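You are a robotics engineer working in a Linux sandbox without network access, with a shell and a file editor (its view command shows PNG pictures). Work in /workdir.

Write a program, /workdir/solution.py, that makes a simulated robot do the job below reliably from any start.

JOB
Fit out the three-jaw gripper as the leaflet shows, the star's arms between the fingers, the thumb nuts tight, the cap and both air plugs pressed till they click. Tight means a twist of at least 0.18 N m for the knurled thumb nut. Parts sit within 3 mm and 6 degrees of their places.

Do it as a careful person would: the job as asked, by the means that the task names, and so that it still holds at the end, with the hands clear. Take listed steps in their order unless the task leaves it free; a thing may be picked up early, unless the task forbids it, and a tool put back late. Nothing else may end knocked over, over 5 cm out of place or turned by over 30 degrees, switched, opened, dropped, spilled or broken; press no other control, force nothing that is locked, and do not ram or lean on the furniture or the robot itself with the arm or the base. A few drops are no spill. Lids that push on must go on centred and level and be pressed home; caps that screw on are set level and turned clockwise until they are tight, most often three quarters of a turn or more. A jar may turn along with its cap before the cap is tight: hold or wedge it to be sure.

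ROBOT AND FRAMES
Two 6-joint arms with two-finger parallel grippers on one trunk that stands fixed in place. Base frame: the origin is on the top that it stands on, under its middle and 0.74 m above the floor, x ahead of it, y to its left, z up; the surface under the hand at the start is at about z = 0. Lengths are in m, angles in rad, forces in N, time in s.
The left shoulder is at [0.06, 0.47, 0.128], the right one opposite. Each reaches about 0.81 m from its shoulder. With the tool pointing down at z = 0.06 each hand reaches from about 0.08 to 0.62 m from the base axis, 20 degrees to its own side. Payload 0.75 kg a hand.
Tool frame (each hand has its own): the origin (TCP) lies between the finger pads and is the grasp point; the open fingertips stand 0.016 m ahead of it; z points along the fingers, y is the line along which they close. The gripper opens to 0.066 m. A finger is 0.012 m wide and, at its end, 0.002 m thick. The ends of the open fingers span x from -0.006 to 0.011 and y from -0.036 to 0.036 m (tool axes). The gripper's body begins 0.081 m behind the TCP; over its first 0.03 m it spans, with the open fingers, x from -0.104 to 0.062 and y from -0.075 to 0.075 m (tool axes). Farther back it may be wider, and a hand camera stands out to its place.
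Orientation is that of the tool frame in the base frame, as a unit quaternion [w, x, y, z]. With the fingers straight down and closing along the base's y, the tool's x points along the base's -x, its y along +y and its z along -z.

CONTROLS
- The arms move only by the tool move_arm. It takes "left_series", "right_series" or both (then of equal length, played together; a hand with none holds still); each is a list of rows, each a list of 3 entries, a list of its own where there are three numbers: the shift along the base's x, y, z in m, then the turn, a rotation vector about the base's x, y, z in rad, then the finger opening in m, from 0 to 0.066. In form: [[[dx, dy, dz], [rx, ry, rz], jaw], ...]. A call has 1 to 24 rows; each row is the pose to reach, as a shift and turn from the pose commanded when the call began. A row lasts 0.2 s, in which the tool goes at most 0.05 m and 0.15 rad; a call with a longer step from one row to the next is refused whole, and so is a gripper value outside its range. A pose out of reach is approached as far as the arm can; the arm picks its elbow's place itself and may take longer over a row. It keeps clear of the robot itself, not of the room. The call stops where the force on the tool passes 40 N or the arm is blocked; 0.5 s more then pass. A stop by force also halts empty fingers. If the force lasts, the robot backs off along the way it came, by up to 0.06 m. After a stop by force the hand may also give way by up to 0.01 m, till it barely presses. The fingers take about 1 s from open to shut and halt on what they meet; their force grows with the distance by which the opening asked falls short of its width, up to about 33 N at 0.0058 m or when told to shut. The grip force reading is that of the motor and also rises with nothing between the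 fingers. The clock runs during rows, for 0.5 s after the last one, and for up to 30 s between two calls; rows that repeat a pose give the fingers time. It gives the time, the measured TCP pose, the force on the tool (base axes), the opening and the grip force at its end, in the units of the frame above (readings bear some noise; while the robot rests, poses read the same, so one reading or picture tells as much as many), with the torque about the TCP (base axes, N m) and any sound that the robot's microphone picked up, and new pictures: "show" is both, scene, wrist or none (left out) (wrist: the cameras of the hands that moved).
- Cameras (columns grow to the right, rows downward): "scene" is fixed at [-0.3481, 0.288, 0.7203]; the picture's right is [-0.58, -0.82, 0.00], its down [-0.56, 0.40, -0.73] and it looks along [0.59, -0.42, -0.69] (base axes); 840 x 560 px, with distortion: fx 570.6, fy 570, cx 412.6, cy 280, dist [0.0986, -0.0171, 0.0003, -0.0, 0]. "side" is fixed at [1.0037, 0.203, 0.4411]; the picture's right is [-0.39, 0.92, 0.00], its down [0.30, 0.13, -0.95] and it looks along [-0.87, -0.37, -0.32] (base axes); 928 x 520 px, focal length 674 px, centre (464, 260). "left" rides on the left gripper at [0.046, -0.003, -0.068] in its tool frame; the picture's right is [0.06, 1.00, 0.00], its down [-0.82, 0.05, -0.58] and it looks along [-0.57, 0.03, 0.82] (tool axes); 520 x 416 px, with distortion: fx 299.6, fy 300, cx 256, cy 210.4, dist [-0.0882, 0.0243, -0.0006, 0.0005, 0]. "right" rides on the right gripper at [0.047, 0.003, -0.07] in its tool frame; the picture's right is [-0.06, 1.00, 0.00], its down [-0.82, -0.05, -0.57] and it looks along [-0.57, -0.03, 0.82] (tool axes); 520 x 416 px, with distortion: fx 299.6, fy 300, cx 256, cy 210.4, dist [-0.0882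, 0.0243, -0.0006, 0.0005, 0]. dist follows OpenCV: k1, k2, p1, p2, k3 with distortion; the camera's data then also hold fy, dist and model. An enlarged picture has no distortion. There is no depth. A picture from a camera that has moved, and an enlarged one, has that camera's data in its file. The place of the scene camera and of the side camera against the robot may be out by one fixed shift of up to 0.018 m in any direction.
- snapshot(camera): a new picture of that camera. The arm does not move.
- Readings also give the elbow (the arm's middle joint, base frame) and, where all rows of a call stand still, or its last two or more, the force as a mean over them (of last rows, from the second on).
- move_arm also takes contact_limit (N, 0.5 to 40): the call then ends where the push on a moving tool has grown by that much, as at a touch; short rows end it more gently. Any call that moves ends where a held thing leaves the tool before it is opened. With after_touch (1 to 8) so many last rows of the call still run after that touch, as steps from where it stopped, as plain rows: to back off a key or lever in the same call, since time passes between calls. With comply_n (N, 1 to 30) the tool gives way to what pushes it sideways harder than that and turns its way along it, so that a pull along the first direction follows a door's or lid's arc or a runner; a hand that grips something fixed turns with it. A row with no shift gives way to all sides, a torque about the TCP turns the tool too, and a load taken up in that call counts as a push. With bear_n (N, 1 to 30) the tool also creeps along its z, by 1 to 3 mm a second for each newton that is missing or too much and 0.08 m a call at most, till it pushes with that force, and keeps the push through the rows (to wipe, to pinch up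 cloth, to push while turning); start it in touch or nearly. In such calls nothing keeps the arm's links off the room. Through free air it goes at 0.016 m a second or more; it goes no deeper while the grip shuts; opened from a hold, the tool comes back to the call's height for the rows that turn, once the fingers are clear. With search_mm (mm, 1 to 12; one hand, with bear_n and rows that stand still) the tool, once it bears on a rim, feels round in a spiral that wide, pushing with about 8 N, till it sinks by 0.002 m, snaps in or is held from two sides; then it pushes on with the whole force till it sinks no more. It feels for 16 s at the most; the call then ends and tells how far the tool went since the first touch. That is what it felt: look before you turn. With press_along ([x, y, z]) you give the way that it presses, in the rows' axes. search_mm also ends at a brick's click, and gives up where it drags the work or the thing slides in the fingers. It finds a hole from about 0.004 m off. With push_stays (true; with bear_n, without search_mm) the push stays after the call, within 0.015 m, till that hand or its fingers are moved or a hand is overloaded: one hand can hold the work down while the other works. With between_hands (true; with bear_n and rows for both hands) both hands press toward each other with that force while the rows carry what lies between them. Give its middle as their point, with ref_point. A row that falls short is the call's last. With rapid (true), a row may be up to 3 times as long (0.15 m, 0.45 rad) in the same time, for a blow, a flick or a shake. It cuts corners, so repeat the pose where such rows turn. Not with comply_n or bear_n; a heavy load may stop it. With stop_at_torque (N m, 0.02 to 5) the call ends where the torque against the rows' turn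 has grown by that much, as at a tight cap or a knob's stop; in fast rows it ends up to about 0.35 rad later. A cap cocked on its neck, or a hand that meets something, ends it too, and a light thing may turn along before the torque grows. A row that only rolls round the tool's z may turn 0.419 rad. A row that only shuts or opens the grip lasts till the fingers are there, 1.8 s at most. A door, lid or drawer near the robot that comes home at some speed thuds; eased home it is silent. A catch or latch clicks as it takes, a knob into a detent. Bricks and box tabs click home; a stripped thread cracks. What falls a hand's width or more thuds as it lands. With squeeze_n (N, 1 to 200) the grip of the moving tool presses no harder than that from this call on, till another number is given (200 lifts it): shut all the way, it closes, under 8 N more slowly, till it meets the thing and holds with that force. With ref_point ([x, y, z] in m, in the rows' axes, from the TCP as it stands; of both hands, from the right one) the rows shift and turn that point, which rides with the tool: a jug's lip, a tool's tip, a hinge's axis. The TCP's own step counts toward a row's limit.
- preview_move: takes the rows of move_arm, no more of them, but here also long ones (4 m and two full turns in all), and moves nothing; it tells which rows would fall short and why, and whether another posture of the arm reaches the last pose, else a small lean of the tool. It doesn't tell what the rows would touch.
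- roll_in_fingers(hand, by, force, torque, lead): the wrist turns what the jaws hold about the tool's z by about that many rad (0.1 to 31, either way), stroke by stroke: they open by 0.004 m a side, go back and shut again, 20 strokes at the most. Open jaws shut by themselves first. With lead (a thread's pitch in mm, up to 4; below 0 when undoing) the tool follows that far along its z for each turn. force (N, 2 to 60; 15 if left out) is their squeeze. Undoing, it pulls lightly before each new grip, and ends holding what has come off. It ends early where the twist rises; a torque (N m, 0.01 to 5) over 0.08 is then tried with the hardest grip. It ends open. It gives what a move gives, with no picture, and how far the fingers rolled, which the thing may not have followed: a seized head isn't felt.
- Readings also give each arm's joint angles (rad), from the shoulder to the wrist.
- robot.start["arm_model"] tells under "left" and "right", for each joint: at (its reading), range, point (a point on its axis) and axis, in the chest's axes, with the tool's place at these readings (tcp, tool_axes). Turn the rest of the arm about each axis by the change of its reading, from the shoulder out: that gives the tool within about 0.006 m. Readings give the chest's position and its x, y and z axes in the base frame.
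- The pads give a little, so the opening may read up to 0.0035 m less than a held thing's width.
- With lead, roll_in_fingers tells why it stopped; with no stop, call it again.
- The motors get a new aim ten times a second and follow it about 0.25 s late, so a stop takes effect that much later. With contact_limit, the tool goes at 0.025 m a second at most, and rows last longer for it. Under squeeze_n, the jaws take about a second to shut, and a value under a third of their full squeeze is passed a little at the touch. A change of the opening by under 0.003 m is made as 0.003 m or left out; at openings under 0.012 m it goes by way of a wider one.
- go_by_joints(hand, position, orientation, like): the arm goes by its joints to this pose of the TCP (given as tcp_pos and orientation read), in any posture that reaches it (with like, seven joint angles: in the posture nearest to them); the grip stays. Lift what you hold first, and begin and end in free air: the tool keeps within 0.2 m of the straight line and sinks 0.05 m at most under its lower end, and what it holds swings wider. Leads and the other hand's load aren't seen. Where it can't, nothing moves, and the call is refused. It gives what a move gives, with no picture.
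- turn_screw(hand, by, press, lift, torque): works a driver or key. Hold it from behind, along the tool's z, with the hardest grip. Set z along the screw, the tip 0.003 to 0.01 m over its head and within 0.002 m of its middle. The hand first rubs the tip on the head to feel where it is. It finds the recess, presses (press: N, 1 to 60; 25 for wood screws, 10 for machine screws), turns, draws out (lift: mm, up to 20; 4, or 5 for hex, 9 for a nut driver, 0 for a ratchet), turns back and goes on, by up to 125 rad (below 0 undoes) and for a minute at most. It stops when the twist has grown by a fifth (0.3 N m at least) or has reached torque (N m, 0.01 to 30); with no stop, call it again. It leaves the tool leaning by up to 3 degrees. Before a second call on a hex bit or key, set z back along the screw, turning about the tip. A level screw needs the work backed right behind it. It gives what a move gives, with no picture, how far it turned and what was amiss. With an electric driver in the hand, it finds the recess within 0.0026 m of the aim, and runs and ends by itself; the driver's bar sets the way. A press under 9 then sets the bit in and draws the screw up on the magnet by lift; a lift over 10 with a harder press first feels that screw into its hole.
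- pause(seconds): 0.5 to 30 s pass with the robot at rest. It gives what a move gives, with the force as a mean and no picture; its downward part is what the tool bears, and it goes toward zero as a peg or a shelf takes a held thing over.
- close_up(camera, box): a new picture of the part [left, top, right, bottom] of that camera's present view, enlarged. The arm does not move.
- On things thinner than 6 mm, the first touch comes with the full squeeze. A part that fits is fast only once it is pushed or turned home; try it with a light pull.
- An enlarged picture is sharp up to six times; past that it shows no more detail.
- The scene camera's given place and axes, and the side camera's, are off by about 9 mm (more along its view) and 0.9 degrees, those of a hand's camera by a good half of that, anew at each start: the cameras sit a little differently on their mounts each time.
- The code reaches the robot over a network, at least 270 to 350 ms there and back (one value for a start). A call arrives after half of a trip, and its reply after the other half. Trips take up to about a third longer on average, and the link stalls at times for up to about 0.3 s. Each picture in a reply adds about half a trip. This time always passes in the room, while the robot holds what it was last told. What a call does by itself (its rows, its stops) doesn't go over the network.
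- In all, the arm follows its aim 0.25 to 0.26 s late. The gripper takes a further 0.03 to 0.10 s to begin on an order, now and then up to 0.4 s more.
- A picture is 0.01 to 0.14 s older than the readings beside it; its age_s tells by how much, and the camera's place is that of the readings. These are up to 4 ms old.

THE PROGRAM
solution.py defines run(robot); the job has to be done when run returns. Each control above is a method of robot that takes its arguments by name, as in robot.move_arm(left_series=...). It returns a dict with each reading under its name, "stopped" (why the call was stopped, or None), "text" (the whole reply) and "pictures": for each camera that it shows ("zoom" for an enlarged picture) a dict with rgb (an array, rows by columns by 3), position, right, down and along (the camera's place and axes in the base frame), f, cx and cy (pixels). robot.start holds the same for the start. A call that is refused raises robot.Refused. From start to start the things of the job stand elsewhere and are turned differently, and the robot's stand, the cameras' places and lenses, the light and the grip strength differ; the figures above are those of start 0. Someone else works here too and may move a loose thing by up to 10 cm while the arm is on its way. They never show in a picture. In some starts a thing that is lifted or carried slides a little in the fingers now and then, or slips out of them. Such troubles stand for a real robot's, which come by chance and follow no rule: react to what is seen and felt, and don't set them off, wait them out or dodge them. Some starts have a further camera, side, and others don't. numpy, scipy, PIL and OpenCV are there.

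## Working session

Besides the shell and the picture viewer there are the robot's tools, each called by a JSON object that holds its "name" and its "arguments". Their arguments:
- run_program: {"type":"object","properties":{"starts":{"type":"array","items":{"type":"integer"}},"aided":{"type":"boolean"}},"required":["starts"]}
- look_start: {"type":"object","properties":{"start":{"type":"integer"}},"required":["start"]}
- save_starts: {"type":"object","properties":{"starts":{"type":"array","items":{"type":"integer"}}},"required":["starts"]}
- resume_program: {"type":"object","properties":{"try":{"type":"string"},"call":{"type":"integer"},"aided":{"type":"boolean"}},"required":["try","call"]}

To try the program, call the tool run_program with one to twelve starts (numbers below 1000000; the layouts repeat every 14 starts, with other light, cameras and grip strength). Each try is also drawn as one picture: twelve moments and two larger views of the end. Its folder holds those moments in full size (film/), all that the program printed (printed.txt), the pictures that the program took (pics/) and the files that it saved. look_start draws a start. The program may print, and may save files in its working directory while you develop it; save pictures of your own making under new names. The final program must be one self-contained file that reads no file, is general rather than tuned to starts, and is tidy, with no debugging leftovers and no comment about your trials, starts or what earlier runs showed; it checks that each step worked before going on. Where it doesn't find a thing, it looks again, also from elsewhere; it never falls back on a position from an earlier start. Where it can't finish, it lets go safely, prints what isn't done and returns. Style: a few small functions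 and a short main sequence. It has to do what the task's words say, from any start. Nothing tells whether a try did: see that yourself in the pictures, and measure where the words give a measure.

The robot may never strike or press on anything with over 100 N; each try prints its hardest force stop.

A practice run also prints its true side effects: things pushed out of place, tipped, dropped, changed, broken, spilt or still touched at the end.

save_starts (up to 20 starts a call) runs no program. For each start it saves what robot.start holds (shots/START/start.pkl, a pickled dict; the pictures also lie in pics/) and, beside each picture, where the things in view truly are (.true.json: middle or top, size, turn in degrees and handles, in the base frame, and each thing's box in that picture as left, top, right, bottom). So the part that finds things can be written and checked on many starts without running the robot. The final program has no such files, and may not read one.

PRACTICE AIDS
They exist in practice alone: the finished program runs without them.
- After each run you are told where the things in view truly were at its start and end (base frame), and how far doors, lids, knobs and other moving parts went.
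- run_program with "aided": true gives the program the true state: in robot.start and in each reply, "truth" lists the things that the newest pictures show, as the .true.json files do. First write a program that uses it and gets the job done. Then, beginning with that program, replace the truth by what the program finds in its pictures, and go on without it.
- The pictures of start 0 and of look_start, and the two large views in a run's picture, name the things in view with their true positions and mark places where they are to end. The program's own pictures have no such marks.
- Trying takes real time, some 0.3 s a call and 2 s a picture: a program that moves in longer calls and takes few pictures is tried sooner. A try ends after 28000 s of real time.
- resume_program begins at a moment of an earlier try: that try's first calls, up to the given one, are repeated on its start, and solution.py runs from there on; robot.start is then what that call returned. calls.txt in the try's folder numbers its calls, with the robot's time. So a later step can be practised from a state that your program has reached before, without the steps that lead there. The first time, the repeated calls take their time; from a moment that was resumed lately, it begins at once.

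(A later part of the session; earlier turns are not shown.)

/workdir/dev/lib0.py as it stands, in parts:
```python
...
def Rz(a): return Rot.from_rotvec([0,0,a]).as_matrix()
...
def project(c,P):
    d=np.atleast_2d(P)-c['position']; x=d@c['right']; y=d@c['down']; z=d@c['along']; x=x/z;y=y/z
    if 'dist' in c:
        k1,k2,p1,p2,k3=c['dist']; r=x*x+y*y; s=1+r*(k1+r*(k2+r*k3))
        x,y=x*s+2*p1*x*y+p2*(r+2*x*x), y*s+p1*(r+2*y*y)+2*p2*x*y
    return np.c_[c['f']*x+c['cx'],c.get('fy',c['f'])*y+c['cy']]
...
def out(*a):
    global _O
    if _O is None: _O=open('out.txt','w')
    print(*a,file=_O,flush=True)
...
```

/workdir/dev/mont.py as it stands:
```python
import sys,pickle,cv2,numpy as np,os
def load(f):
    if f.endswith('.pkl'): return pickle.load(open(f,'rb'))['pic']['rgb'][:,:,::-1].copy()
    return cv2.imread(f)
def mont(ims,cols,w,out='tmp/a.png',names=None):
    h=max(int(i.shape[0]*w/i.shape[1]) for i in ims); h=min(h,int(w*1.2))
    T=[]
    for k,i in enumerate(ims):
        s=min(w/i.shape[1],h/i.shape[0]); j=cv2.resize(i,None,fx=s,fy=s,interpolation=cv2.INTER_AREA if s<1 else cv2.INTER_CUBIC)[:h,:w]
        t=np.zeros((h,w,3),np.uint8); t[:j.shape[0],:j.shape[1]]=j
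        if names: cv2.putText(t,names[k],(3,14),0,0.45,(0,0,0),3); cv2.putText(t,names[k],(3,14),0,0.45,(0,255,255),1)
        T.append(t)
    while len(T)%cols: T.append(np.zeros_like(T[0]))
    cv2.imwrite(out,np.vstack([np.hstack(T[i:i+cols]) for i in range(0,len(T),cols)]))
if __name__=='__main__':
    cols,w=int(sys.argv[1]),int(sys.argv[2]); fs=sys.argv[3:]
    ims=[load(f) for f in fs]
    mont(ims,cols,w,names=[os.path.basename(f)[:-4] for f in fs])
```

View /workdir/tmp/a.png

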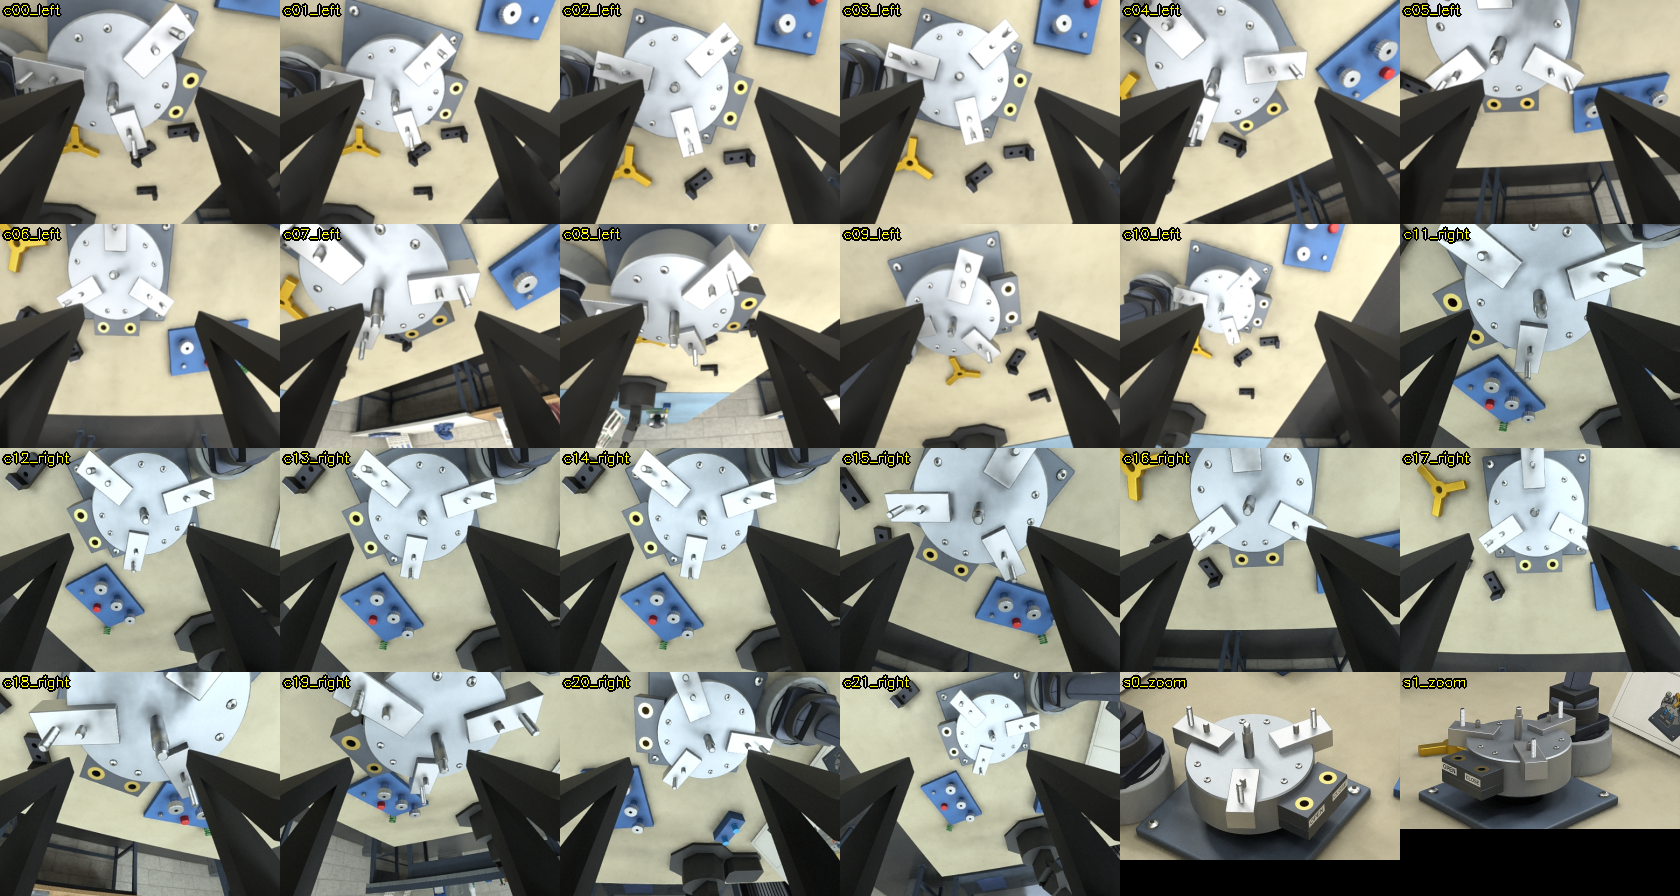

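```bash
cd /workdir; R=runs/004_start4; python3 dev/mont.py 4 420 $R/{nut,cap,spring,plug,star,fa,fb}z[01]*.pkl $R/s1_zoom.pkl $R/s0_zoom.pkl
```

```text
(no output)
```

View /workdir/tmp/a.png

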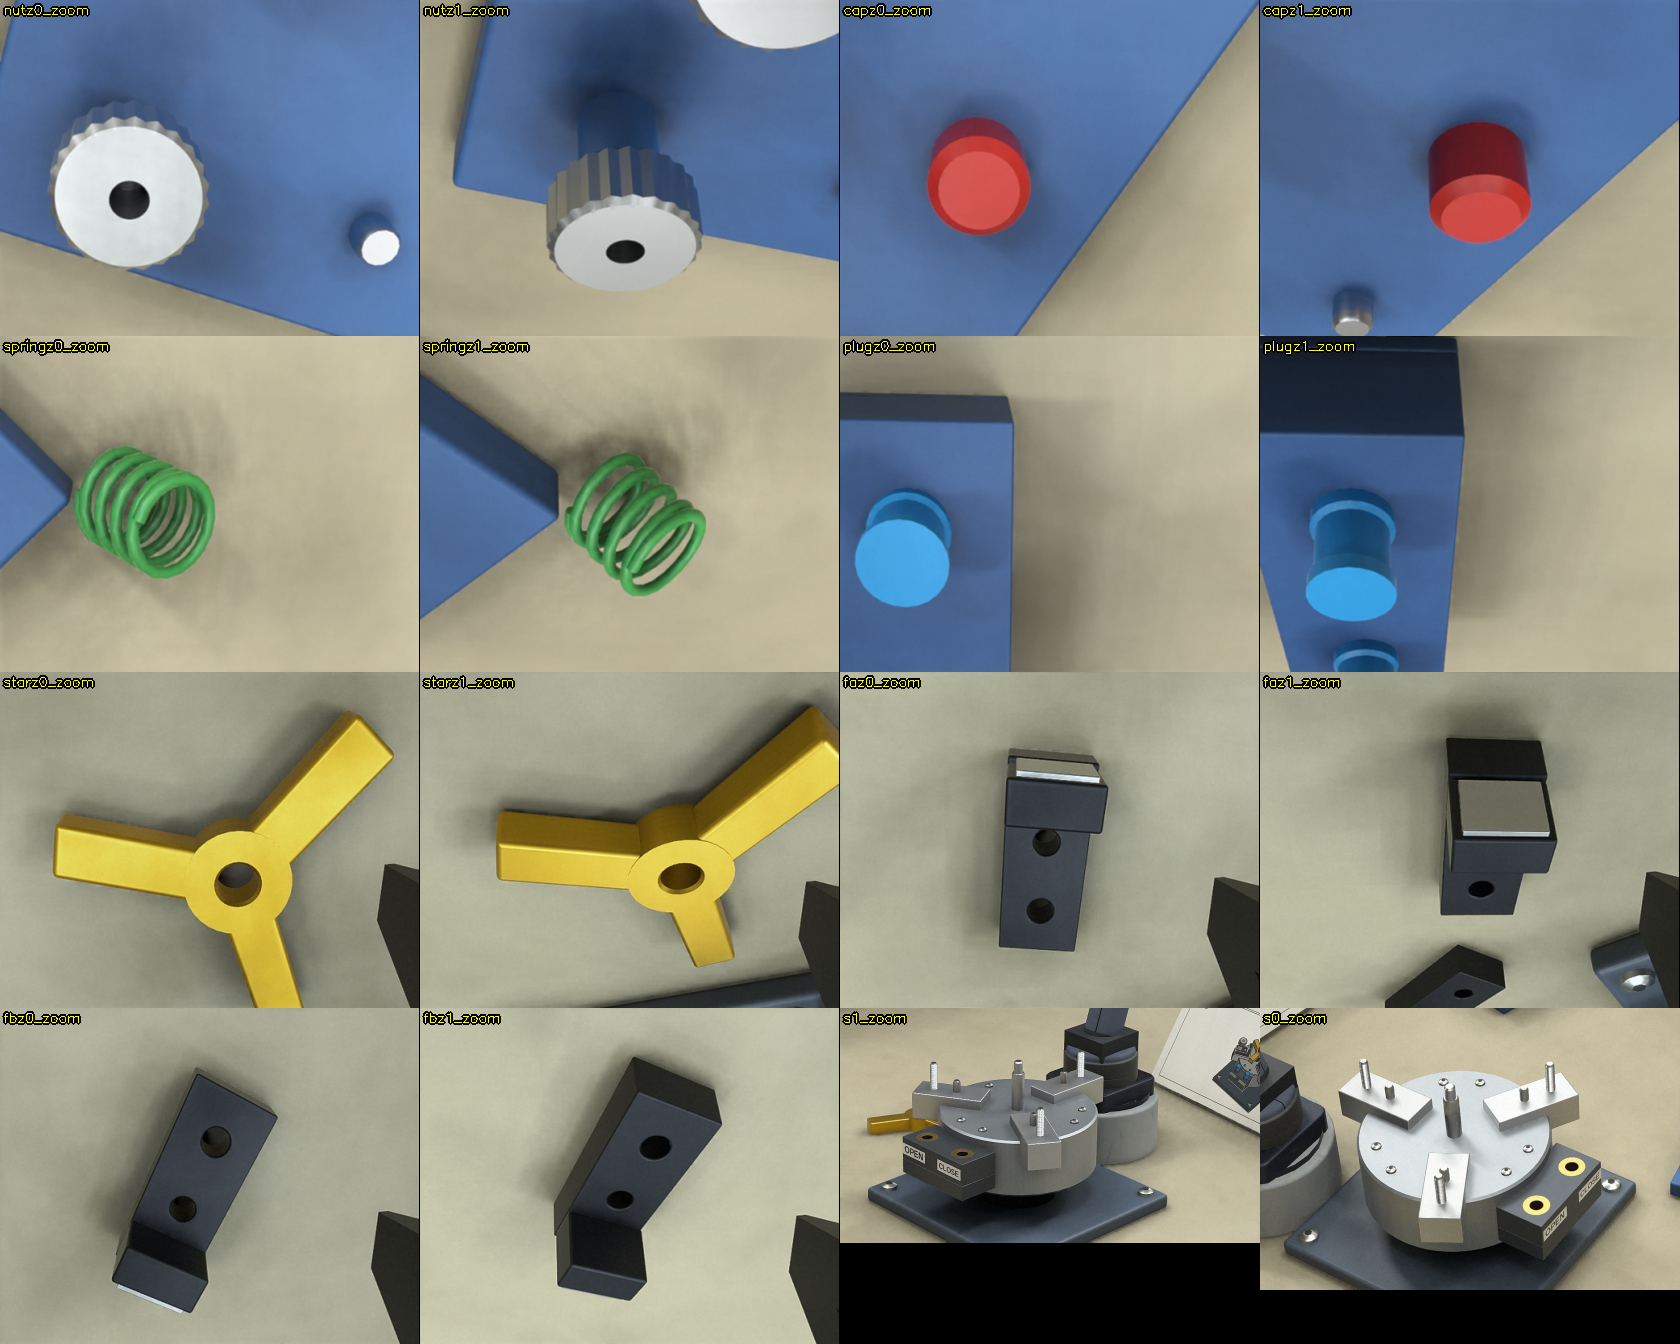

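```bash
cd /workdir; R=runs/004_start4; cat > dev/grid.py <<'E'
import sys,cv2,numpy as np
sys.path.insert(0,'dev'); from mont import load
def grid(f,box=None,s=1.5,step=50):
    im=load(f); box=box or [0,0,im.shape[1],im.shape[0]]
    im=cv2.resize(im[box[1]:box[3],box[0]:box[2]],None,fx=s,fy=s,interpolation=cv2.INTER_CUBIC)
    for x in range(-(-box[0]//step)*step,box[2],step):
        X=int((x-box[0]+.5)*s); cv2.putText(im,str(x),(X+2,12),0,.4,(0,0,255),1)
        for y in range(-(-box[1]//step)*step,box[3],step):
            Y=int((y-box[1]+.5)*s); cv2.drawMarker(im,(X,Y),(0,0,255),cv2.MARKER_CROSS,5); cv2.putText(im,str(y),(2,Y),0,.4,(0,0,255),1)
    return im
E
python3 -c "
import sys; sys.path.insert(0,'dev'); from mont import *
a=load('$R/s0_zoom.pkl'); b=load('$R/s1_zoom.pkl'); print(a.shape,b.shape)
cv2.imwrite('tmp/a.png',a); cv2.imwrite('tmp/b.png',b); cv2.imwrite('tmp/c.png',cv2.resize(load('$R/cz03_zoom.pkl'),None,fx=2,fy=2,interpolation=cv2.INTER_CUBIC))"
```

```text
(564, 840, 3) (520, 928, 3)
```

View /workdir/tmp/a.png

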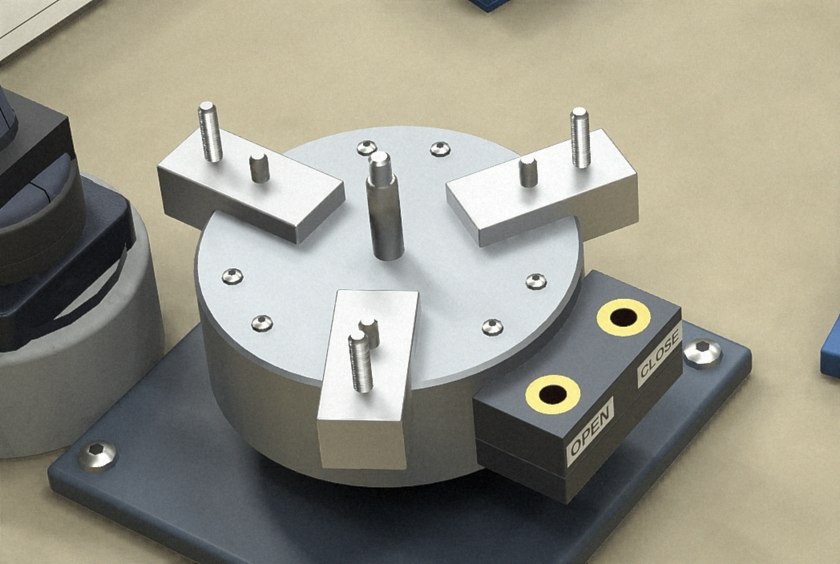

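View /workdir/tmp/b.png

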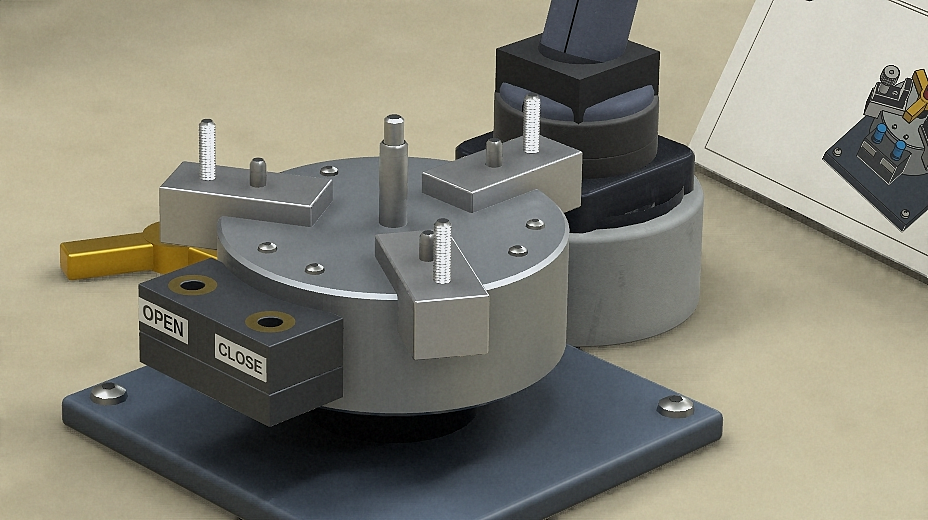

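View /workdir/tmp/c.png

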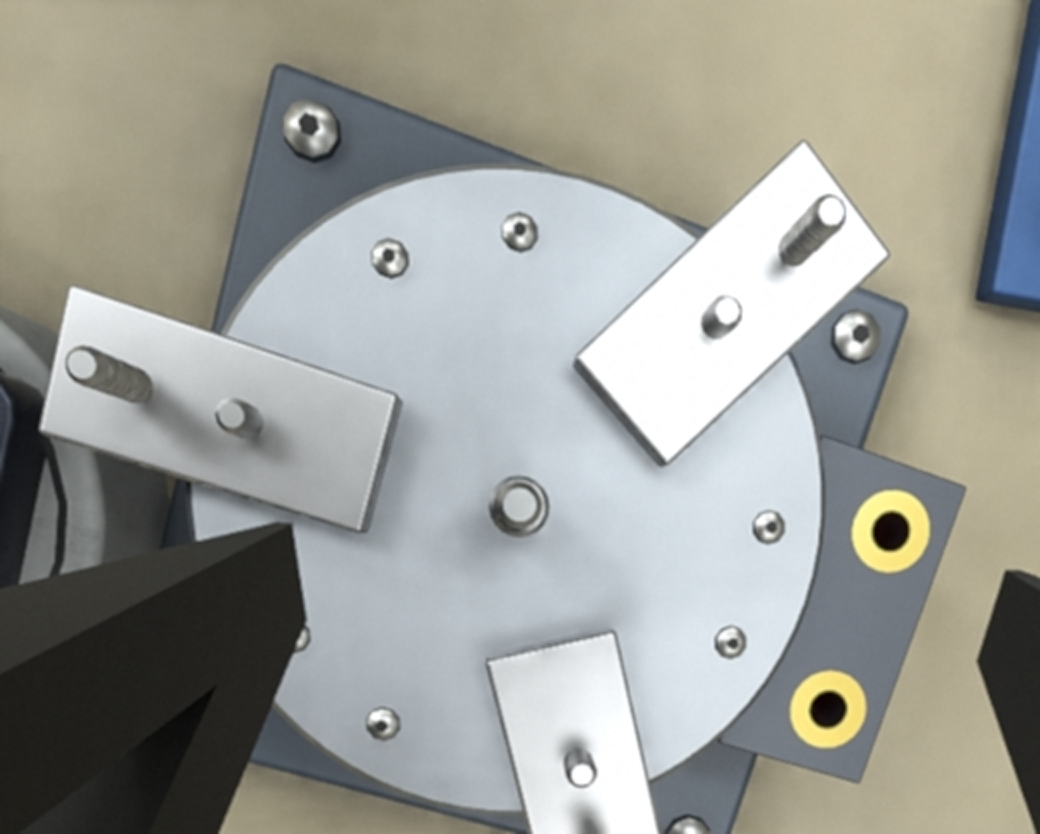

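```bash
cd /workdir; cat > dev/ba.py <<'E'
exec(open('dev/lib0.py').read())
from scipy.optimize import least_squares
R='runs/004_start4/'
cams=[pickle.load(open(R+f,'rb'))['pic'] for f in('s0_zoom.pkl','s1_zoom.pkl','cz03_zoom.pkl')]
obs=[dict(Aip=(446,183),Aop=(603,129),Aim=(478,232),Aom=(638,174),Bip=(297,225),Bop=(158,166),Bim=(345,182),Cip=(419,292),Cop=(405,421),Cim=(338,290),Com=(318,419),As=(580,111),Bs=(207,106),Cs=(358,336),Ap=(528,159),Bp=(258,156),Cp=(368,321),post=(379,157),s1p=(367,147),s1m=(440,148),s2m=(232,275),s2p=(262,322),s0m=(492,326),s0p=(536,281),kom=(562,440),kop=(684,308),bmm=(98,454),bpp=(703,351),pm=(552,394),pp=(623,317),foot=(388,251)),
dict(Com=(183,162),Cop=(160,188),Cip=(310,207),Cim=(333,181),Aom=(415,301),Aop=(489,294),Aim=(374,236),Bim=(472,194),Bip=(422,171),Bom=(582,151),Cs=(207,122),As=(442,221),Bs=(532,98),Cp=(258,159),Ap=(428,232),Bp=(494,141),post=(394,118),sh=(394,144),foot=(394,222),pm=(193,285),pp=(270,322),kom=(139,285),kop=(270,352),s0m=(267,246),s0p=(315,267),s1m=(518,250),s1p=(535,223),s2p=(330,170),bpm=(108,390),bmp=(676,403),cpm=(62,402),cmp=(722,415)),
{k:(np.array(v)+.5)/2-.5 for k,v in dict(Aip=(577,360),Aim=(665,462),Aop=(804,140),Aom=(889,255),Bim=(398,395),Bip=(362,531),Bom=(72,287),Bop=(40,430),Cip=(614,632),Cim=(488,660),As=(829,211),Bs=(83,364),Ap=(728,310),Bp=(231,415),Cp=(581,773),post=(518,504),pp=(890,531),pm=(827,709),kop=(965,487),kom=(860,781),s0p=(768,527),s0m=(731,642),s1m=(519,230),s1p=(389,257),s2p=(382,723),bmp=(311,127),bpp=(857,335),cmp=(276,63),cpp=(909,305)).items()}]
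P0=dict(ri=25,ro=80,w=13,zj=75,rs=68,zs=100,rp=50,zp=83,zpost=110,zsh=100,zd=68,rsc=50,dsc=14,zsc=70,kx=85,ky=32,zk=60,px=72,py=18,b=60,zb=13,c=72)
def pt(n,g):
    if n[0] in 'ABC':
        a=np.radians({'A':60,'B':180,'C':300}[n[0]])
        v={'s':(g['rs'],0,g['zs']),'p':(g['rp'],0,g['zp'])}.get(n[1:]) or (g['ri'] if n[1]=='i' else g['ro'],g['w']*(1 if n[2]=='p' else -1),g['zj'])
        return Rz(a)@v
    S=lambda c:1 if c=='p' else -1
    if n=='post':return np.array([0,0,g['zpost']])
    if n=='sh':return np.array([0,0,g['zsh']])
    if n=='foot':return np.array([0,0,g['zd']])
    if n[0]=='s': return Rz(np.radians(120*int(n[1])+S(n[2])*g['dsc']))@[g['rsc'],0,g['zsc']]
    if n[0]=='k': return np.array([g['kx'],S(n[2])*g['ky'],g['zk']])
    if n[0]=='p': return np.array([g['px'],S(n[1])*g['py'],g['zk']])
    if n[0]=='b': return np.array([S(n[1])*g['b'],S(n[2])*g['b'],g['zb']])
    if n[0]=='c': return np.array([S(n[1])*g['c'],S(n[2])*g['c'],10])
def res(x):
    g=dict(zip(P0,x[21:])); r=[]
    for i,(c,o) in enumerate(zip(cams,obs)):
        e=x[3+6*i:9+6*i]; c=dict(c); Q=Rot.from_rotvec(e[3:]).as_matrix(); c['position']=c['position']+e[:3]
        for k in('right','down','along'): c[k]=Q@c[k]
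        X=np.array([pt(n,g) for n in o])/1e3@Rz(x[2]).T+[x[0],x[1],0]
        r+=[(project(c,X)-np.array(list(o.values()))).ravel(),e[:3]/(0.005 if i<2 else .02),e[3:]/(0.009 if i<2 else .1)]
    return np.concatenate(r)
s=least_squares(res,np.r_[0.112,0.055,0,np.zeros(18),list(P0.values())],x_scale='jac')
print(s.x[:3],s.x[3:21].reshape(3,6),np.sqrt(np.mean(s.fun**2))); print({k:round(v,1) for k,v in zip(P0,s.x[21:].tolist())})
E
python3 dev/ba.py
```

```text
[0.1302 0.0307 0.0019] [[-0.0009 -0.0026 -0.0089 -0.0022  0.0038 -0.0015]
 [ 0.0013  0.0033  0.0038 -0.0019 -0.0031  0.0025]
 [-0.0051 -0.0114  0.0004  0.0439 -0.0871 -0.0124]] 0.783775733989784
{'ri': 26.4, 'ro': 82.8, 'w': 12.7, 'zj': 90.8, 'rs': 69.2, 'zs': 112.9, 'rp': 50.2, 'zp': 100.8, 'zpost': 123.0, 'zsh': 113.1, 'zd': 83.2, 'rsc': 50.1, 'dsc': 13.9, 'zsc': 84.4, 'kx': 89.2, 'ky': 34.2, 'zk': 74.8, 'px': 75.9, 'py': 20.1, 'b': 72.2, 'zb': 14.5, 'c': 84.3}
```

```bash
cd /workdir
cat > dev/vis0.py <<'E'
import numpy as np, cv2
from scipy.spatial import ConvexHull
from scipy.spatial.transform import Rotation

def pose(xyz=(0,0,0), turn=(0,0,0)):
    T=np.eye(4); T[:3,:3]=Rotation.from_rotvec(turn).as_matrix(); T[:3,3]=xyz; return T
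def yawed(deg,xyz=(0,0,0)): return pose(xyz,(0,0,np.radians(deg)))
inv=np.linalg.inv
def apply(T,P): return np.asarray(P,float)@T[:3,:3].T+T[:3,3]
def rotvec(T): return Rotation.from_matrix(T[:3,:3]).as_rotvec()

class Solid:
    def __init__(s,corners,edges=(),barrel=None):
        s.planes=ConvexHull(corners,qhull_options='QJ').equations if len(corners) else None
        if s.planes is not None: s.planes=s.planes[np.unique(s.planes.round(3),axis=0,return_index=True)[1]]
        s.edges=edges; s.barrel=barrel
    def hides(s,P,eye):
        if s.planes is None: return np.zeros(len(P),bool)
        a=P@s.planes[:,:3].T+s.planes[:,3]+0.08
        b=s.planes[:,:3]@eye+s.planes[:,3]+0.08
        t=a/(a-b+1e-12)
        return np.where(b<a,t,0).max(1)<np.minimum(np.where(b>a,t,1).min(1),1)
def line(a,b,n):
    t=(np.arange(n)[:,None]+.5)/n; a=np.asarray(a,float); b=np.asarray(b,float)
    return np.c_[a+t*(b-a),np.tile((b-a)/np.linalg.norm(b-a),(n,1))]
def circle(x,y,z,r,n):
    a=np.arange(n)*2*np.pi/n; c,s=np.cos(a),np.sin(a)
    return np.c_[x+r*c,y+r*s,z+0*a,-s,c,0*a]
def box(x0,x1,y,z0,z1,deg=0,n=(24,14,6)):
    c=apply(yawed(deg),[(a,b,z) for a in(x0,x1) for b in(-y,y) for z in(z0,z1)])
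    return Solid(c,[line(c[i],c[i+k],m) for k,m in zip((4,2,1),n) for i in range(8) if not i&k])
def rod(x,y,r,z0,z1,deg=0,n=24,rims=(0,1)):
    x,y,_=apply(yawed(deg),(x,y,0))
    return Solid(np.r_[circle(x,y,z0,r,20),circle(x,y,z1,r,20)][:,:3],[circle(x,y,(z0,z1)[k],r,n) for k in rims],(x,y,r,z0,z1))
def ring(x,y,r,z,deg=0,n=24):
    x,y,_=apply(yawed(deg),(x,y,0)); return Solid((),[circle(x,y,z,r,n)])
def outline(model,eye,keep=None,nb=10):
    E=[]
    for s in model:
        E+=s.edges
        if s.barrel:
            x,y,r,z0,z1=s.barrel; d=eye[:2]-(x,y); a=np.arccos(min(r/np.hypot(*d),1))
            for t in np.arctan2(d[1],d[0])+np.array([a,-a]):
                q=(x+r*np.cos(t),y+r*np.sin(t)); E.append(line((*q,z0),(*q,z1),nb))
    E=np.concatenate(E)
    if keep is not None: return E[keep]
    ok=np.ones(len(E),bool)
    for s in model: ok&=~s.hides(E[:,:3],eye)
    return E[ok],ok

class Pic:
    def __init__(s,p):
        s.rgb=p['rgb']; s.f=np.array([p['f'],p.get('fy',p['f'])]); s.c=np.array([p['cx'],p['cy']]); s.dist=np.array(p.get('dist',np.zeros(5)),float)
        s.T=np.eye(4); U,_,V=np.linalg.svd(np.c_[p['right'],p['down'],p['along']]); s.T[:3,:3]=U@V; s.T[:3,3]=np.array(p['position'])*1e3
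        im=cv2.GaussianBlur(np.sqrt(s.rgb.astype(np.float32)+6)*16,(0,0),0.9)
        s.gx=cv2.Sobel(im,-1,1,0,scale=1/8); s.gy=cv2.Sobel(im,-1,0,1,scale=1/8)
        s.noise=np.median(np.linalg.norm(s.gx,axis=2))
        s.size=np.array(s.rgb.shape[1::-1])
    def project(s,P):
        z=np.maximum(P[...,2:],1); q=P[...,:2]/z; k1,k2,p1,p2,_=s.dist
        r=(q*q).sum(-1,keepdims=True)
        q=q*(1+r*(k1+r*k2)+2*(q@[p2,p1])[...,None])+r*[p2,p1]
        return q*s.f+s.c
    def inside(s,u,m=3): return ((u>m)&(u<s.size-1-m)).all(-1)
    def trace(s,T,E):
        P=apply(T,E[:,:3]); u=s.project(P); t=s.project(P+0.1*E[:,3:]@T[:3,:3].T)-u
        t/=np.linalg.norm(t,axis=1,keepdims=True)+1e-9
        return u,t[:,::-1]*[1,-1]
    def peaks(s,u,n,reach):
        t=np.arange(-reach-1,reach+2.); q=(u[:,None]+t[:,None]*n[:,None]).astype(np.float32)
        gx,gy=(cv2.remap(g,q,None,cv2.INTER_LINEAR) for g in(s.gx,s.gy))
        nx,ny=n[:,0,None,None],n[:,1,None,None]
        g=np.linalg.norm(gx*nx+gy*ny,axis=2); side=np.linalg.norm(gx*ny-gy*nx,axis=2)[:,1:-1]
        a,b,c=g[:,:-2],g[:,1:-1],g[:,2:]
        at=t[1:-1]+np.clip((c-a)/(2*np.maximum(2*b-a-c,1e-6)),-1,1)
        w=np.maximum(b-1.5*side-s.noise,0)*((b>a)&(b>=c))
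        return at,w/(w+3*s.noise+2)

def fit(pic,model,T0,sig,reach=12,block=None,T=None,ret=False):
    """T0: camera<-object prior, sig: 6 sigmas (mm, deg) in the object's frame."""
    T=T0 if T is None else T
    W=np.diag(1/np.r_[sig[:3],np.radians(sig[3:])]**2)
    for spread in np.geomspace(reach/2,0.7,6):
        E,keep=outline(model,inv(T)[:3,3])
        u,n=pic.trace(T,E); ok=pic.inside(u)
        if block is not None: ok&=~block(apply(T,E[:,:3]))
        if ok.sum()<8: return T,0.
        E,u,n=E[ok],u[ok],n[ok]
        at,st=pic.peaks(u,n,int(2.5*spread+2))
        for _ in range(4):
            v=pic.project(apply(T,E[:,:3])); now=((v-u)*n).sum(1)
            J=np.stack([((pic.project(apply(T@pose(d[:3],d[3:]),E[:,:3]))-v)*n).sum(1)/1e-4 for d in np.eye(6)*1e-4],1)
            e=at-now[:,None]; w=st*np.exp(-.5*(e/spread)**2); tot=w.sum(1)
            r=(w*e).sum(1)/(tot+1e-9); c=tot/(tot+.25)/(4*spread**2)
            D=inv(T0)@T
            d=np.linalg.solve(J.T*c@J+W,J.T@(c*r)-W@np.r_[D[:3,3],rotvec(D)])
            T=T@pose(d[:3],d[3:])
    good=(st*(abs(e)<1.2)).max(1)
    if ret:
        idx=np.flatnonzero(keep)[ok]; return T,good.mean(),dict(idx=idx,q=v+n*r[:,None],n=n,w=tot/(tot+.25),cov=inv(J.T*c@J+W))
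    return T,good.mean()

def orient_maps(pic,blur):
    M=[]
    for a in np.arange(8)*np.pi/8:
        g=np.linalg.norm(pic.gx*np.cos(a)+pic.gy*np.sin(a),axis=2)-1.5*np.linalg.norm(pic.gx*np.sin(a)-pic.gy*np.cos(a),axis=2)-pic.noise
        g=np.maximum(g,0); g=(g/(g+3*pic.noise+2)).astype(np.float32)
        k=2*int(blur)+1
        M.append(cv2.GaussianBlur(cv2.dilate(g,cv2.getStructuringElement(cv2.MORPH_ELLIPSE,(k,k))),(0,0),blur/2))
    M=np.array(M); return M-0.5*M.mean(0)
def search(pic,model,T0,span,step,yaws,top=5):
    M=orient_maps(pic,max(step*pic.f[0]/T0[2,3]*0.6,1.5))
    g=np.arange(-span,span+1,step); G=np.array([(x,y,0) for x in g for y in g]); found=[]
    for a in yaws:
        T=T0@yawed(a); E,_=outline(model,inv(T)[:3,3]); E=E[::max(1,len(E)//250)]
        _,n=pic.trace(T,E); k=np.round(np.arctan2(n[:,1],n[:,0])*8/np.pi).astype(int)%8
        u=pic.project(apply(T,E[:,:3])+(G@T0[:3,:3].T)[:,None]); ok=pic.inside(u,0); u=np.rint(u*ok[...,None]).astype(int)
        sc=(M[k,u[...,1],u[...,0]]*ok).mean(1); i=sc.argmax(); found.append((sc[i],T0@yawed(a,G[i])))
    return [T for _,T in sorted(found,key=lambda f:-f[0])[:top]]
def draw(pic,model,T,im=None,s=1,col=(0,0,255)):
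    if im is None: im=cv2.resize(pic.rgb[:,:,::-1],None,fx=s,fy=s,interpolation=cv2.INTER_CUBIC)
    E,_=outline(model,inv(T)[:3,3])
    for u in pic.project(apply(T,E[:,:3])):
        if abs(u).max()<1e4: cv2.circle(im,tuple(np.rint(((u+.5)*s-.5)*8).astype(int).tolist()),6,col,-1,cv2.LINE_AA,3)
    return im
E
cat > dev/chuckfit.py <<'E'
exec(open('dev/vis0.py').read())
import pickle,glob,sys,os; sys.path.insert(0,'dev'); from mont import mont
np.set_printoptions(precision=2,suppress=True,linewidth=200)
G=dict(ri=26.4,ro=82.8,w=12.7,zj=90.8,zjb=72,rs=69.2,zs=112.9,rp=50.2,zp=100.8,zpost=123,zsh=113.1,zd=83.2,R=60,zb=40,rsc=50.1,dsc=13.9,scr=3.3,kx=89.2,ky=34.2,zk=74.8,zkb=48,px=75.9,py=20.1,pr=8.5,ph=4,c=84.3,zc=12,post=5,tip=3.5,stud=3,pin=3)
def chuck(g):
    m=[rod(0,0,g['R'],g['zb'],g['zd']-1,n=120),ring(0,0,g['R']-1,g['zd'],n=120),box(50,g['kx'],g['ky'],g['zkb'],g['zk']),box(-g['c'],g['c'],g['c'],0,g['zc'],n=(30,30,1)),
       rod(0,0,g['post'],g['zd'],g['zsh']),rod(0,0,g['tip'],g['zsh'],g['zpost']-1,rims=(1,))]
    for a in(60,180,300):
        m+=[box(g['ri'],g['ro'],g['w'],g['zjb'],g['zj'],a,n=(36,20,6)),rod(g['rs'],0,g['stud'],g['zj'],g['zs']-1,a,12),rod(g['rp'],0,g['pin'],g['zj'],g['zp']-1,a,12)]
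        m+=[ring(g['rsc'],0,g['scr'],g['zd']+.3,a+60+s*g['dsc'],12) for s in(1,-1)]
    for s in(1,-1): m+=[ring(g['px'],s*g['py'],g['pr'],g['zk'],n=32),ring(g['px'],s*g['py'],g['ph'],g['zk'])]
    return m
if __name__=='__main__':
    import time
    m=chuck(G); ims=[];res=[];names=[]
    for f in sorted(glob.glob('runs/004_start4/c[0-9z]*.pkl')+glob.glob('runs/004_start4/s[01]*.pkl')):
        d=pickle.load(open(f,'rb')); p=Pic(d['pic']); t=time.time()
        T0=inv(p.T)@yawed(0,(130,31,0))
        best=max((fit(p,m,T,[30,30,10,5,5,5],reach=8*p.f[0]/T[2,3]+4) for T in search(p,m,T0,40,3,range(-9,10,3),3)),key=lambda r:r[1])
        T,sc=fit(p,m,best[0],[30,30,10,5,5,5],reach=5)
        Wd=p.T@T; print(os.path.basename(f),round(sc,2),apply(Wd,(0,0,100)),np.degrees(rotvec(Wd)),round(time.time()-t,1))
        res.append((f,T,sc)); ims.append(draw(p,m,T)); names.append(os.path.basename(f))
    pickle.dump(res,open('tmp/chuckposes.pkl','wb')); mont(ims[::4],3,520,names=names[::4])
E
python3 dev/chuckfit.py
```

```text
c00_left.pkl 0.5 [119.46  34.87 104.11] [-2.47  5.12  3.41] 0.5
c01_left.pkl 0.52 [114.92  33.79 104.79] [-2.29  5.15  2.64] 0.5
c02_left.pkl 0.54 [118.9   33.91 102.44] [-2.59  5.3   1.7 ] 0.6
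c03_left.pkl 0.56 [119.8   34.21 102.02] [-2.76  5.23  0.84] 0.6
c04_left.pkl 0.53 [117.51  34.92 105.07] [-2.47  5.48  3.25] 0.5
c05_left.pkl 0.59 [115.38  35.01 104.41] [-2.8   5.91  3.27] 0.5
c06_left.pkl 0.56 [113.78  27.9  114.83] [-3.5   6.52  2.19] 0.5
c07_left.pkl 0.51 [119.02  40.75  98.91] [-2.25  5.35  3.83] 0.5
c08_left.pkl 0.47 [126.57  36.85 107.67] [-3.09  5.    4.37] 0.5
c09_left.pkl 0.48 [117.01  29.65 110.05] [-2.65  5.19  2.62] 0.5
c10_left.pkl 0.52 [105.81  28.59 109.39] [-2.29  4.87  0.58] 0.5
c11_right.pkl 0.57 [133.53  47.24 101.79] [ 1.49 -2.89  1.05] 0.5
c12_right.pkl 0.63 [136.31  49.23 102.52] [ 1.13 -2.69  0.59] 0.5
c13_right.pkl 0.62 [134.59  49.65 101.61] [ 1.22 -2.51  0.14] 0.5
c14_right.pkl 0.63 [134.52  49.67 101.69] [ 1.22 -2.49  0.13] 0.6
c15_right.pkl 0.61 [129.74  46.96 102.78] [ 1.42 -2.37  0.78] 0.5
c16_right.pkl 0.62 [126.8   48.46 103.43] [ 1.96 -2.01  0.74] 0.5
c17_right.pkl 0.58 [127.15  50.16 102.16] [ 1.97 -1.82 -0.62] 0.5
c18_right.pkl 0.53 [126.3   45.65 104.8 ] [ 1.86 -2.29  2.03] 0.5
c19_right.pkl 0.54 [131.13  45.36 104.15] [ 0.85 -3.34  1.67] 0.5
c20_right.pkl 0.59 [139.18  50.99 101.62] [ 1.27 -3.01  0.44] 0.5
c21_right.pkl 0.62 [139.44  52.54 104.35] [ 0.79 -2.36 -0.36] 0.5
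cz01_zoom.pkl 0.53 [115.21  33.65 104.34] [-3.05  5.29  2.7 ] 0.5
cz03_zoom.pkl 0.57 [119.86  34.04 101.47] [-2.68  5.04  0.84] 0.5
cz06_zoom.pkl 0.55 [113.86  28.16 114.62] [-3.82  6.7   2.26] 0.5
cz09_zoom.pkl 0.44 [116.98  29.81 109.96] [-2.9   5.24  2.54] 0.5
cz10_zoom.pkl 0.57 [105.76  28.1  108.27] [-2.35  4.81  0.63] 0.5
cz12_zoom.pkl 0.57 [136.19  49.45 101.86] [ 1.2  -2.91  0.52] 0.5
cz14_zoom.pkl 0.56 [134.48  49.81 101.08] [ 1.27 -2.77  0.13] 0.5
cz17_zoom.pkl 0.57 [127.35  50.33 100.62] [ 1.89 -2.17 -0.68] 0.5
cz20_zoom.pkl 0.55 [138.85  51.11 102.3 ] [ 0.83 -3.14  0.39] 0.5
cz21_zoom.pkl 0.65 [139.27  52.88 103.65] [ 1.   -2.44 -0.45] 0.5
s0_zoom.pkl 0.53 [134.2   32.22 110.94] [-0.39 -0.58  0.18] 0.7
s1_zoom.pkl 0.45 [131.56  37.03 101.53] [ 0.46 -0.04 -0.34] 0.6
```

View /workdir/tmp/a.png

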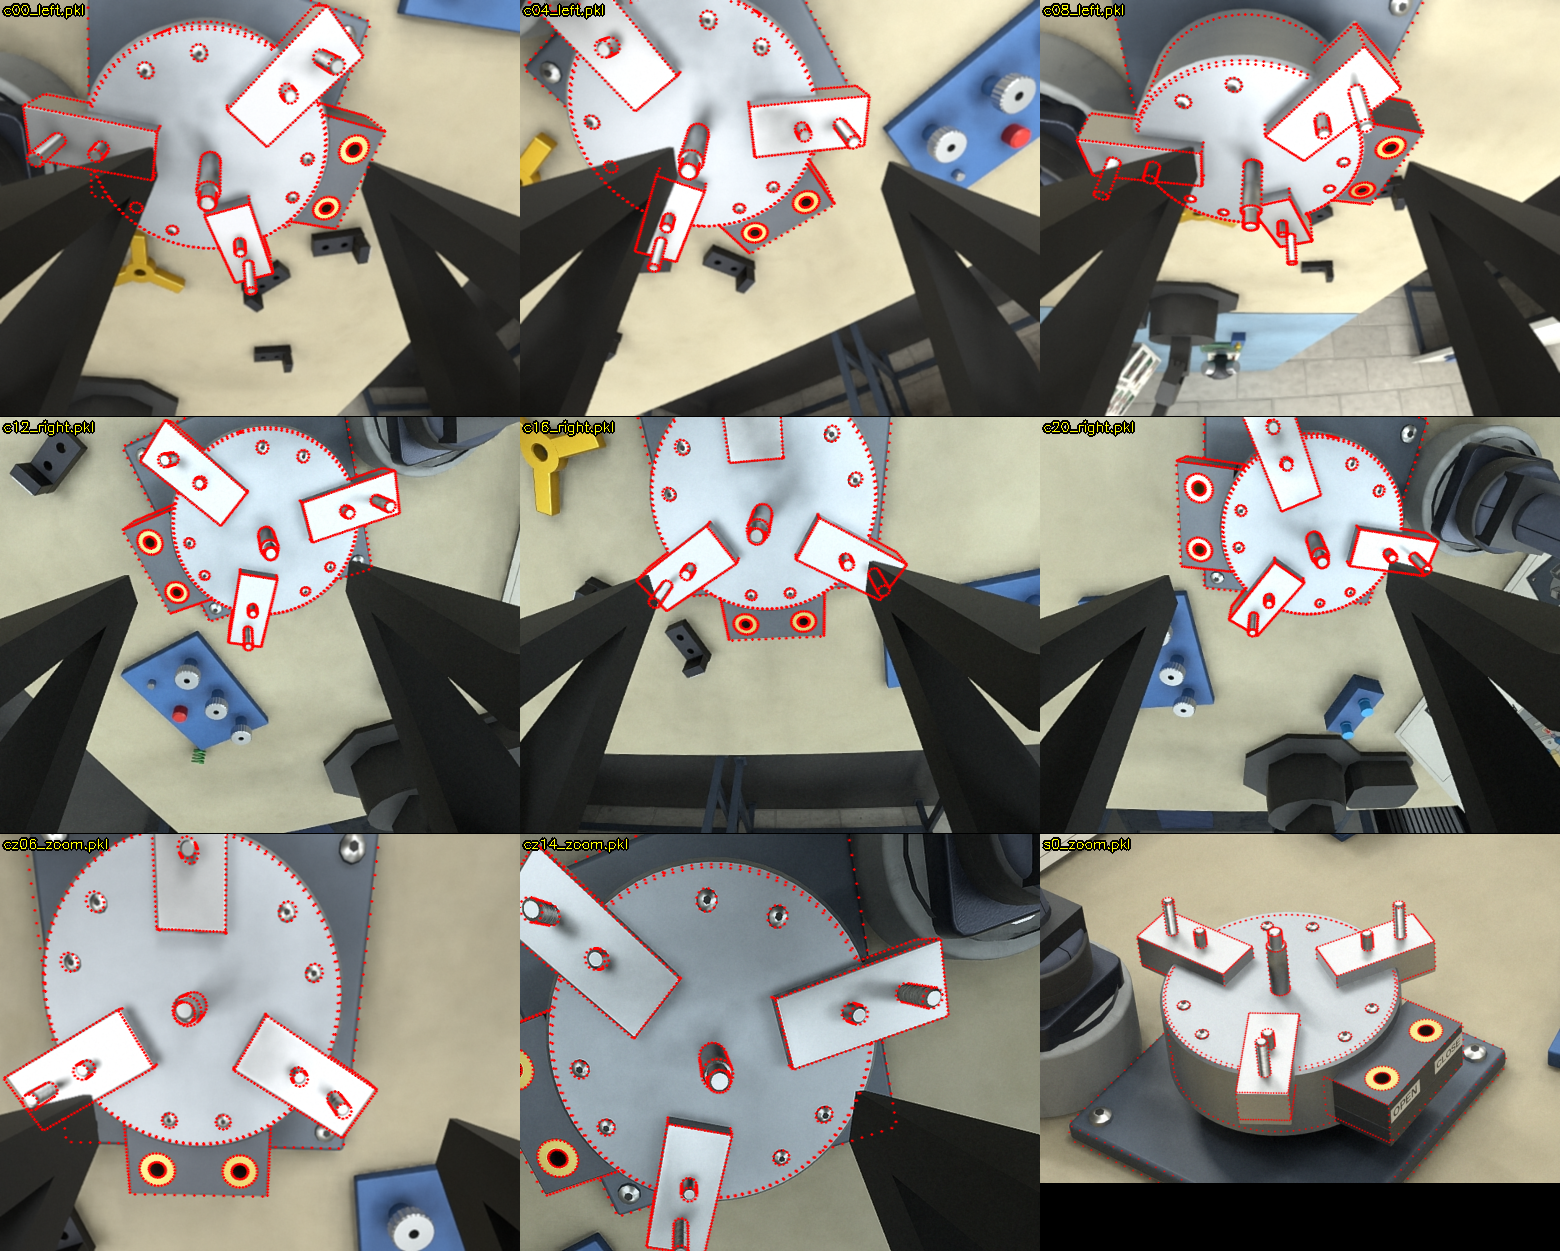

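```bash
cd /workdir; cat > dev/refine.py <<'E'
# joint refinement of model parameters over many pictures
def refine(make,G,data,fixed,reaches=(8,6,4,3),sig=[30,30,10,5,5,5],prior=2.,quiet=False):
    keys=[k for k in G if k not in fixed]; G=dict(G); G0=dict(G)
    for reach in reaches:
        m=make(G); ms=[make({**G,k:G[k]+0.01}) for k in keys]
        H=np.eye(len(keys))/prior**2; b=np.array([G0[k]-G[k] for k in keys])/prior**2; scs=[]
        for d in data:
            p=d['p']; T,sc,o=fit(p,m,d['T'],sig,reach=reach,ret=True,block=d.get('block')); d['T']=T; scs.append(sc)
            eye=inv(T)[:3,3]; E=outline(m,eye,o['idx'])
            at,st=p.peaks(*p.trace(T,E),int(reach)); e=np.where(st>0.2,at,1e3); j=abs(e).argmin(1); r=e[np.arange(len(e)),j]
            w=st[np.arange(len(e)),j]*np.exp(-.5*(r/(reach/3))**2)
            v=p.project(apply(T,E[:,:3])); n=o['n']
            Jp=np.stack([((p.project(apply(T@pose(x[:3],x[3:]),E[:,:3]))-v)*n).sum(1)/1e-4 for x in np.eye(6)*1e-4],1)
            Jg=np.stack([((p.project(apply(T,outline(mm,eye,o['idx'])[:,:3]))-v)*n).sum(1)/0.01 for mm in ms],1)
            A=Jp.T*w@Jp+np.eye(6)*1e-3; B=Jp.T*w@Jg; K=np.linalg.solve(A,B).T
            H+=Jg.T*w@Jg-K@B; b+=Jg.T@(w*r)-K@(Jp.T@(w*r))
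        dx=np.linalg.solve(H,b)
        for k,x in zip(keys,dx): G[k]+=x
        if not quiet: print(reach,np.mean(scs).round(3))
    print({k:round(float(v),2) for k,v in G.items()}); return G
E
cat > dev/t1.py <<'E'
import sys; sys.path.insert(0,'dev')
from chuckfit import *
exec(open('dev/refine.py').read())
res=pickle.load(open('tmp/chuckposes.pkl','rb'))
data=[dict(p=Pic(pickle.load(open(f,'rb'))['pic']),T=T,f=f) for f,T,s in res]
G.update(R=61.5,zb=42,zjb=70,zkb=47,c=85)
G=refine(chuck,G,data,['zk','py'],reaches=(8,6,5,4,3,3,3,3))
pickle.dump([(d['f'],d['T'],0) for d in data],open('tmp/chuckposes2.pkl','wb'))
m=chuck(G)
mont([draw(d['p'],m,d['T'],s=1.5) for d in (data[-1],data[-2],data[7],data[23])],2,840)
E
python3 dev/t1.py
```

```text
8 0.64
6 0.674
5 0.674
4 0.673
3 0.673
3 0.673
3 0.673
3 0.673
{'ri': 26.84, 'ro': 83.14, 'w': 12.44, 'zj': 90.0, 'zjb': 68.32, 'rs': 69.52, 'zs': 112.94, 'rp': 50.43, 'zp': 102.76, 'zpost': 123.05, 'zsh': 113.78, 'zd': 82.37, 'R': 61.88, 'zb': 37.57, 'rsc': 50.32, 'dsc': 14.0, 'scr': 3.61, 'kx': 89.45, 'ky': 34.02, 'zk': 74.8, 'zkb': 44.58, 'px': 76.55, 'py': 20.1, 'pr': 8.6, 'ph': 3.96, 'c': 85.2, 'zc': 9.94, 'post': 4.94, 'tip': 3.47, 'stud': 2.96, 'pin': 2.89}
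```

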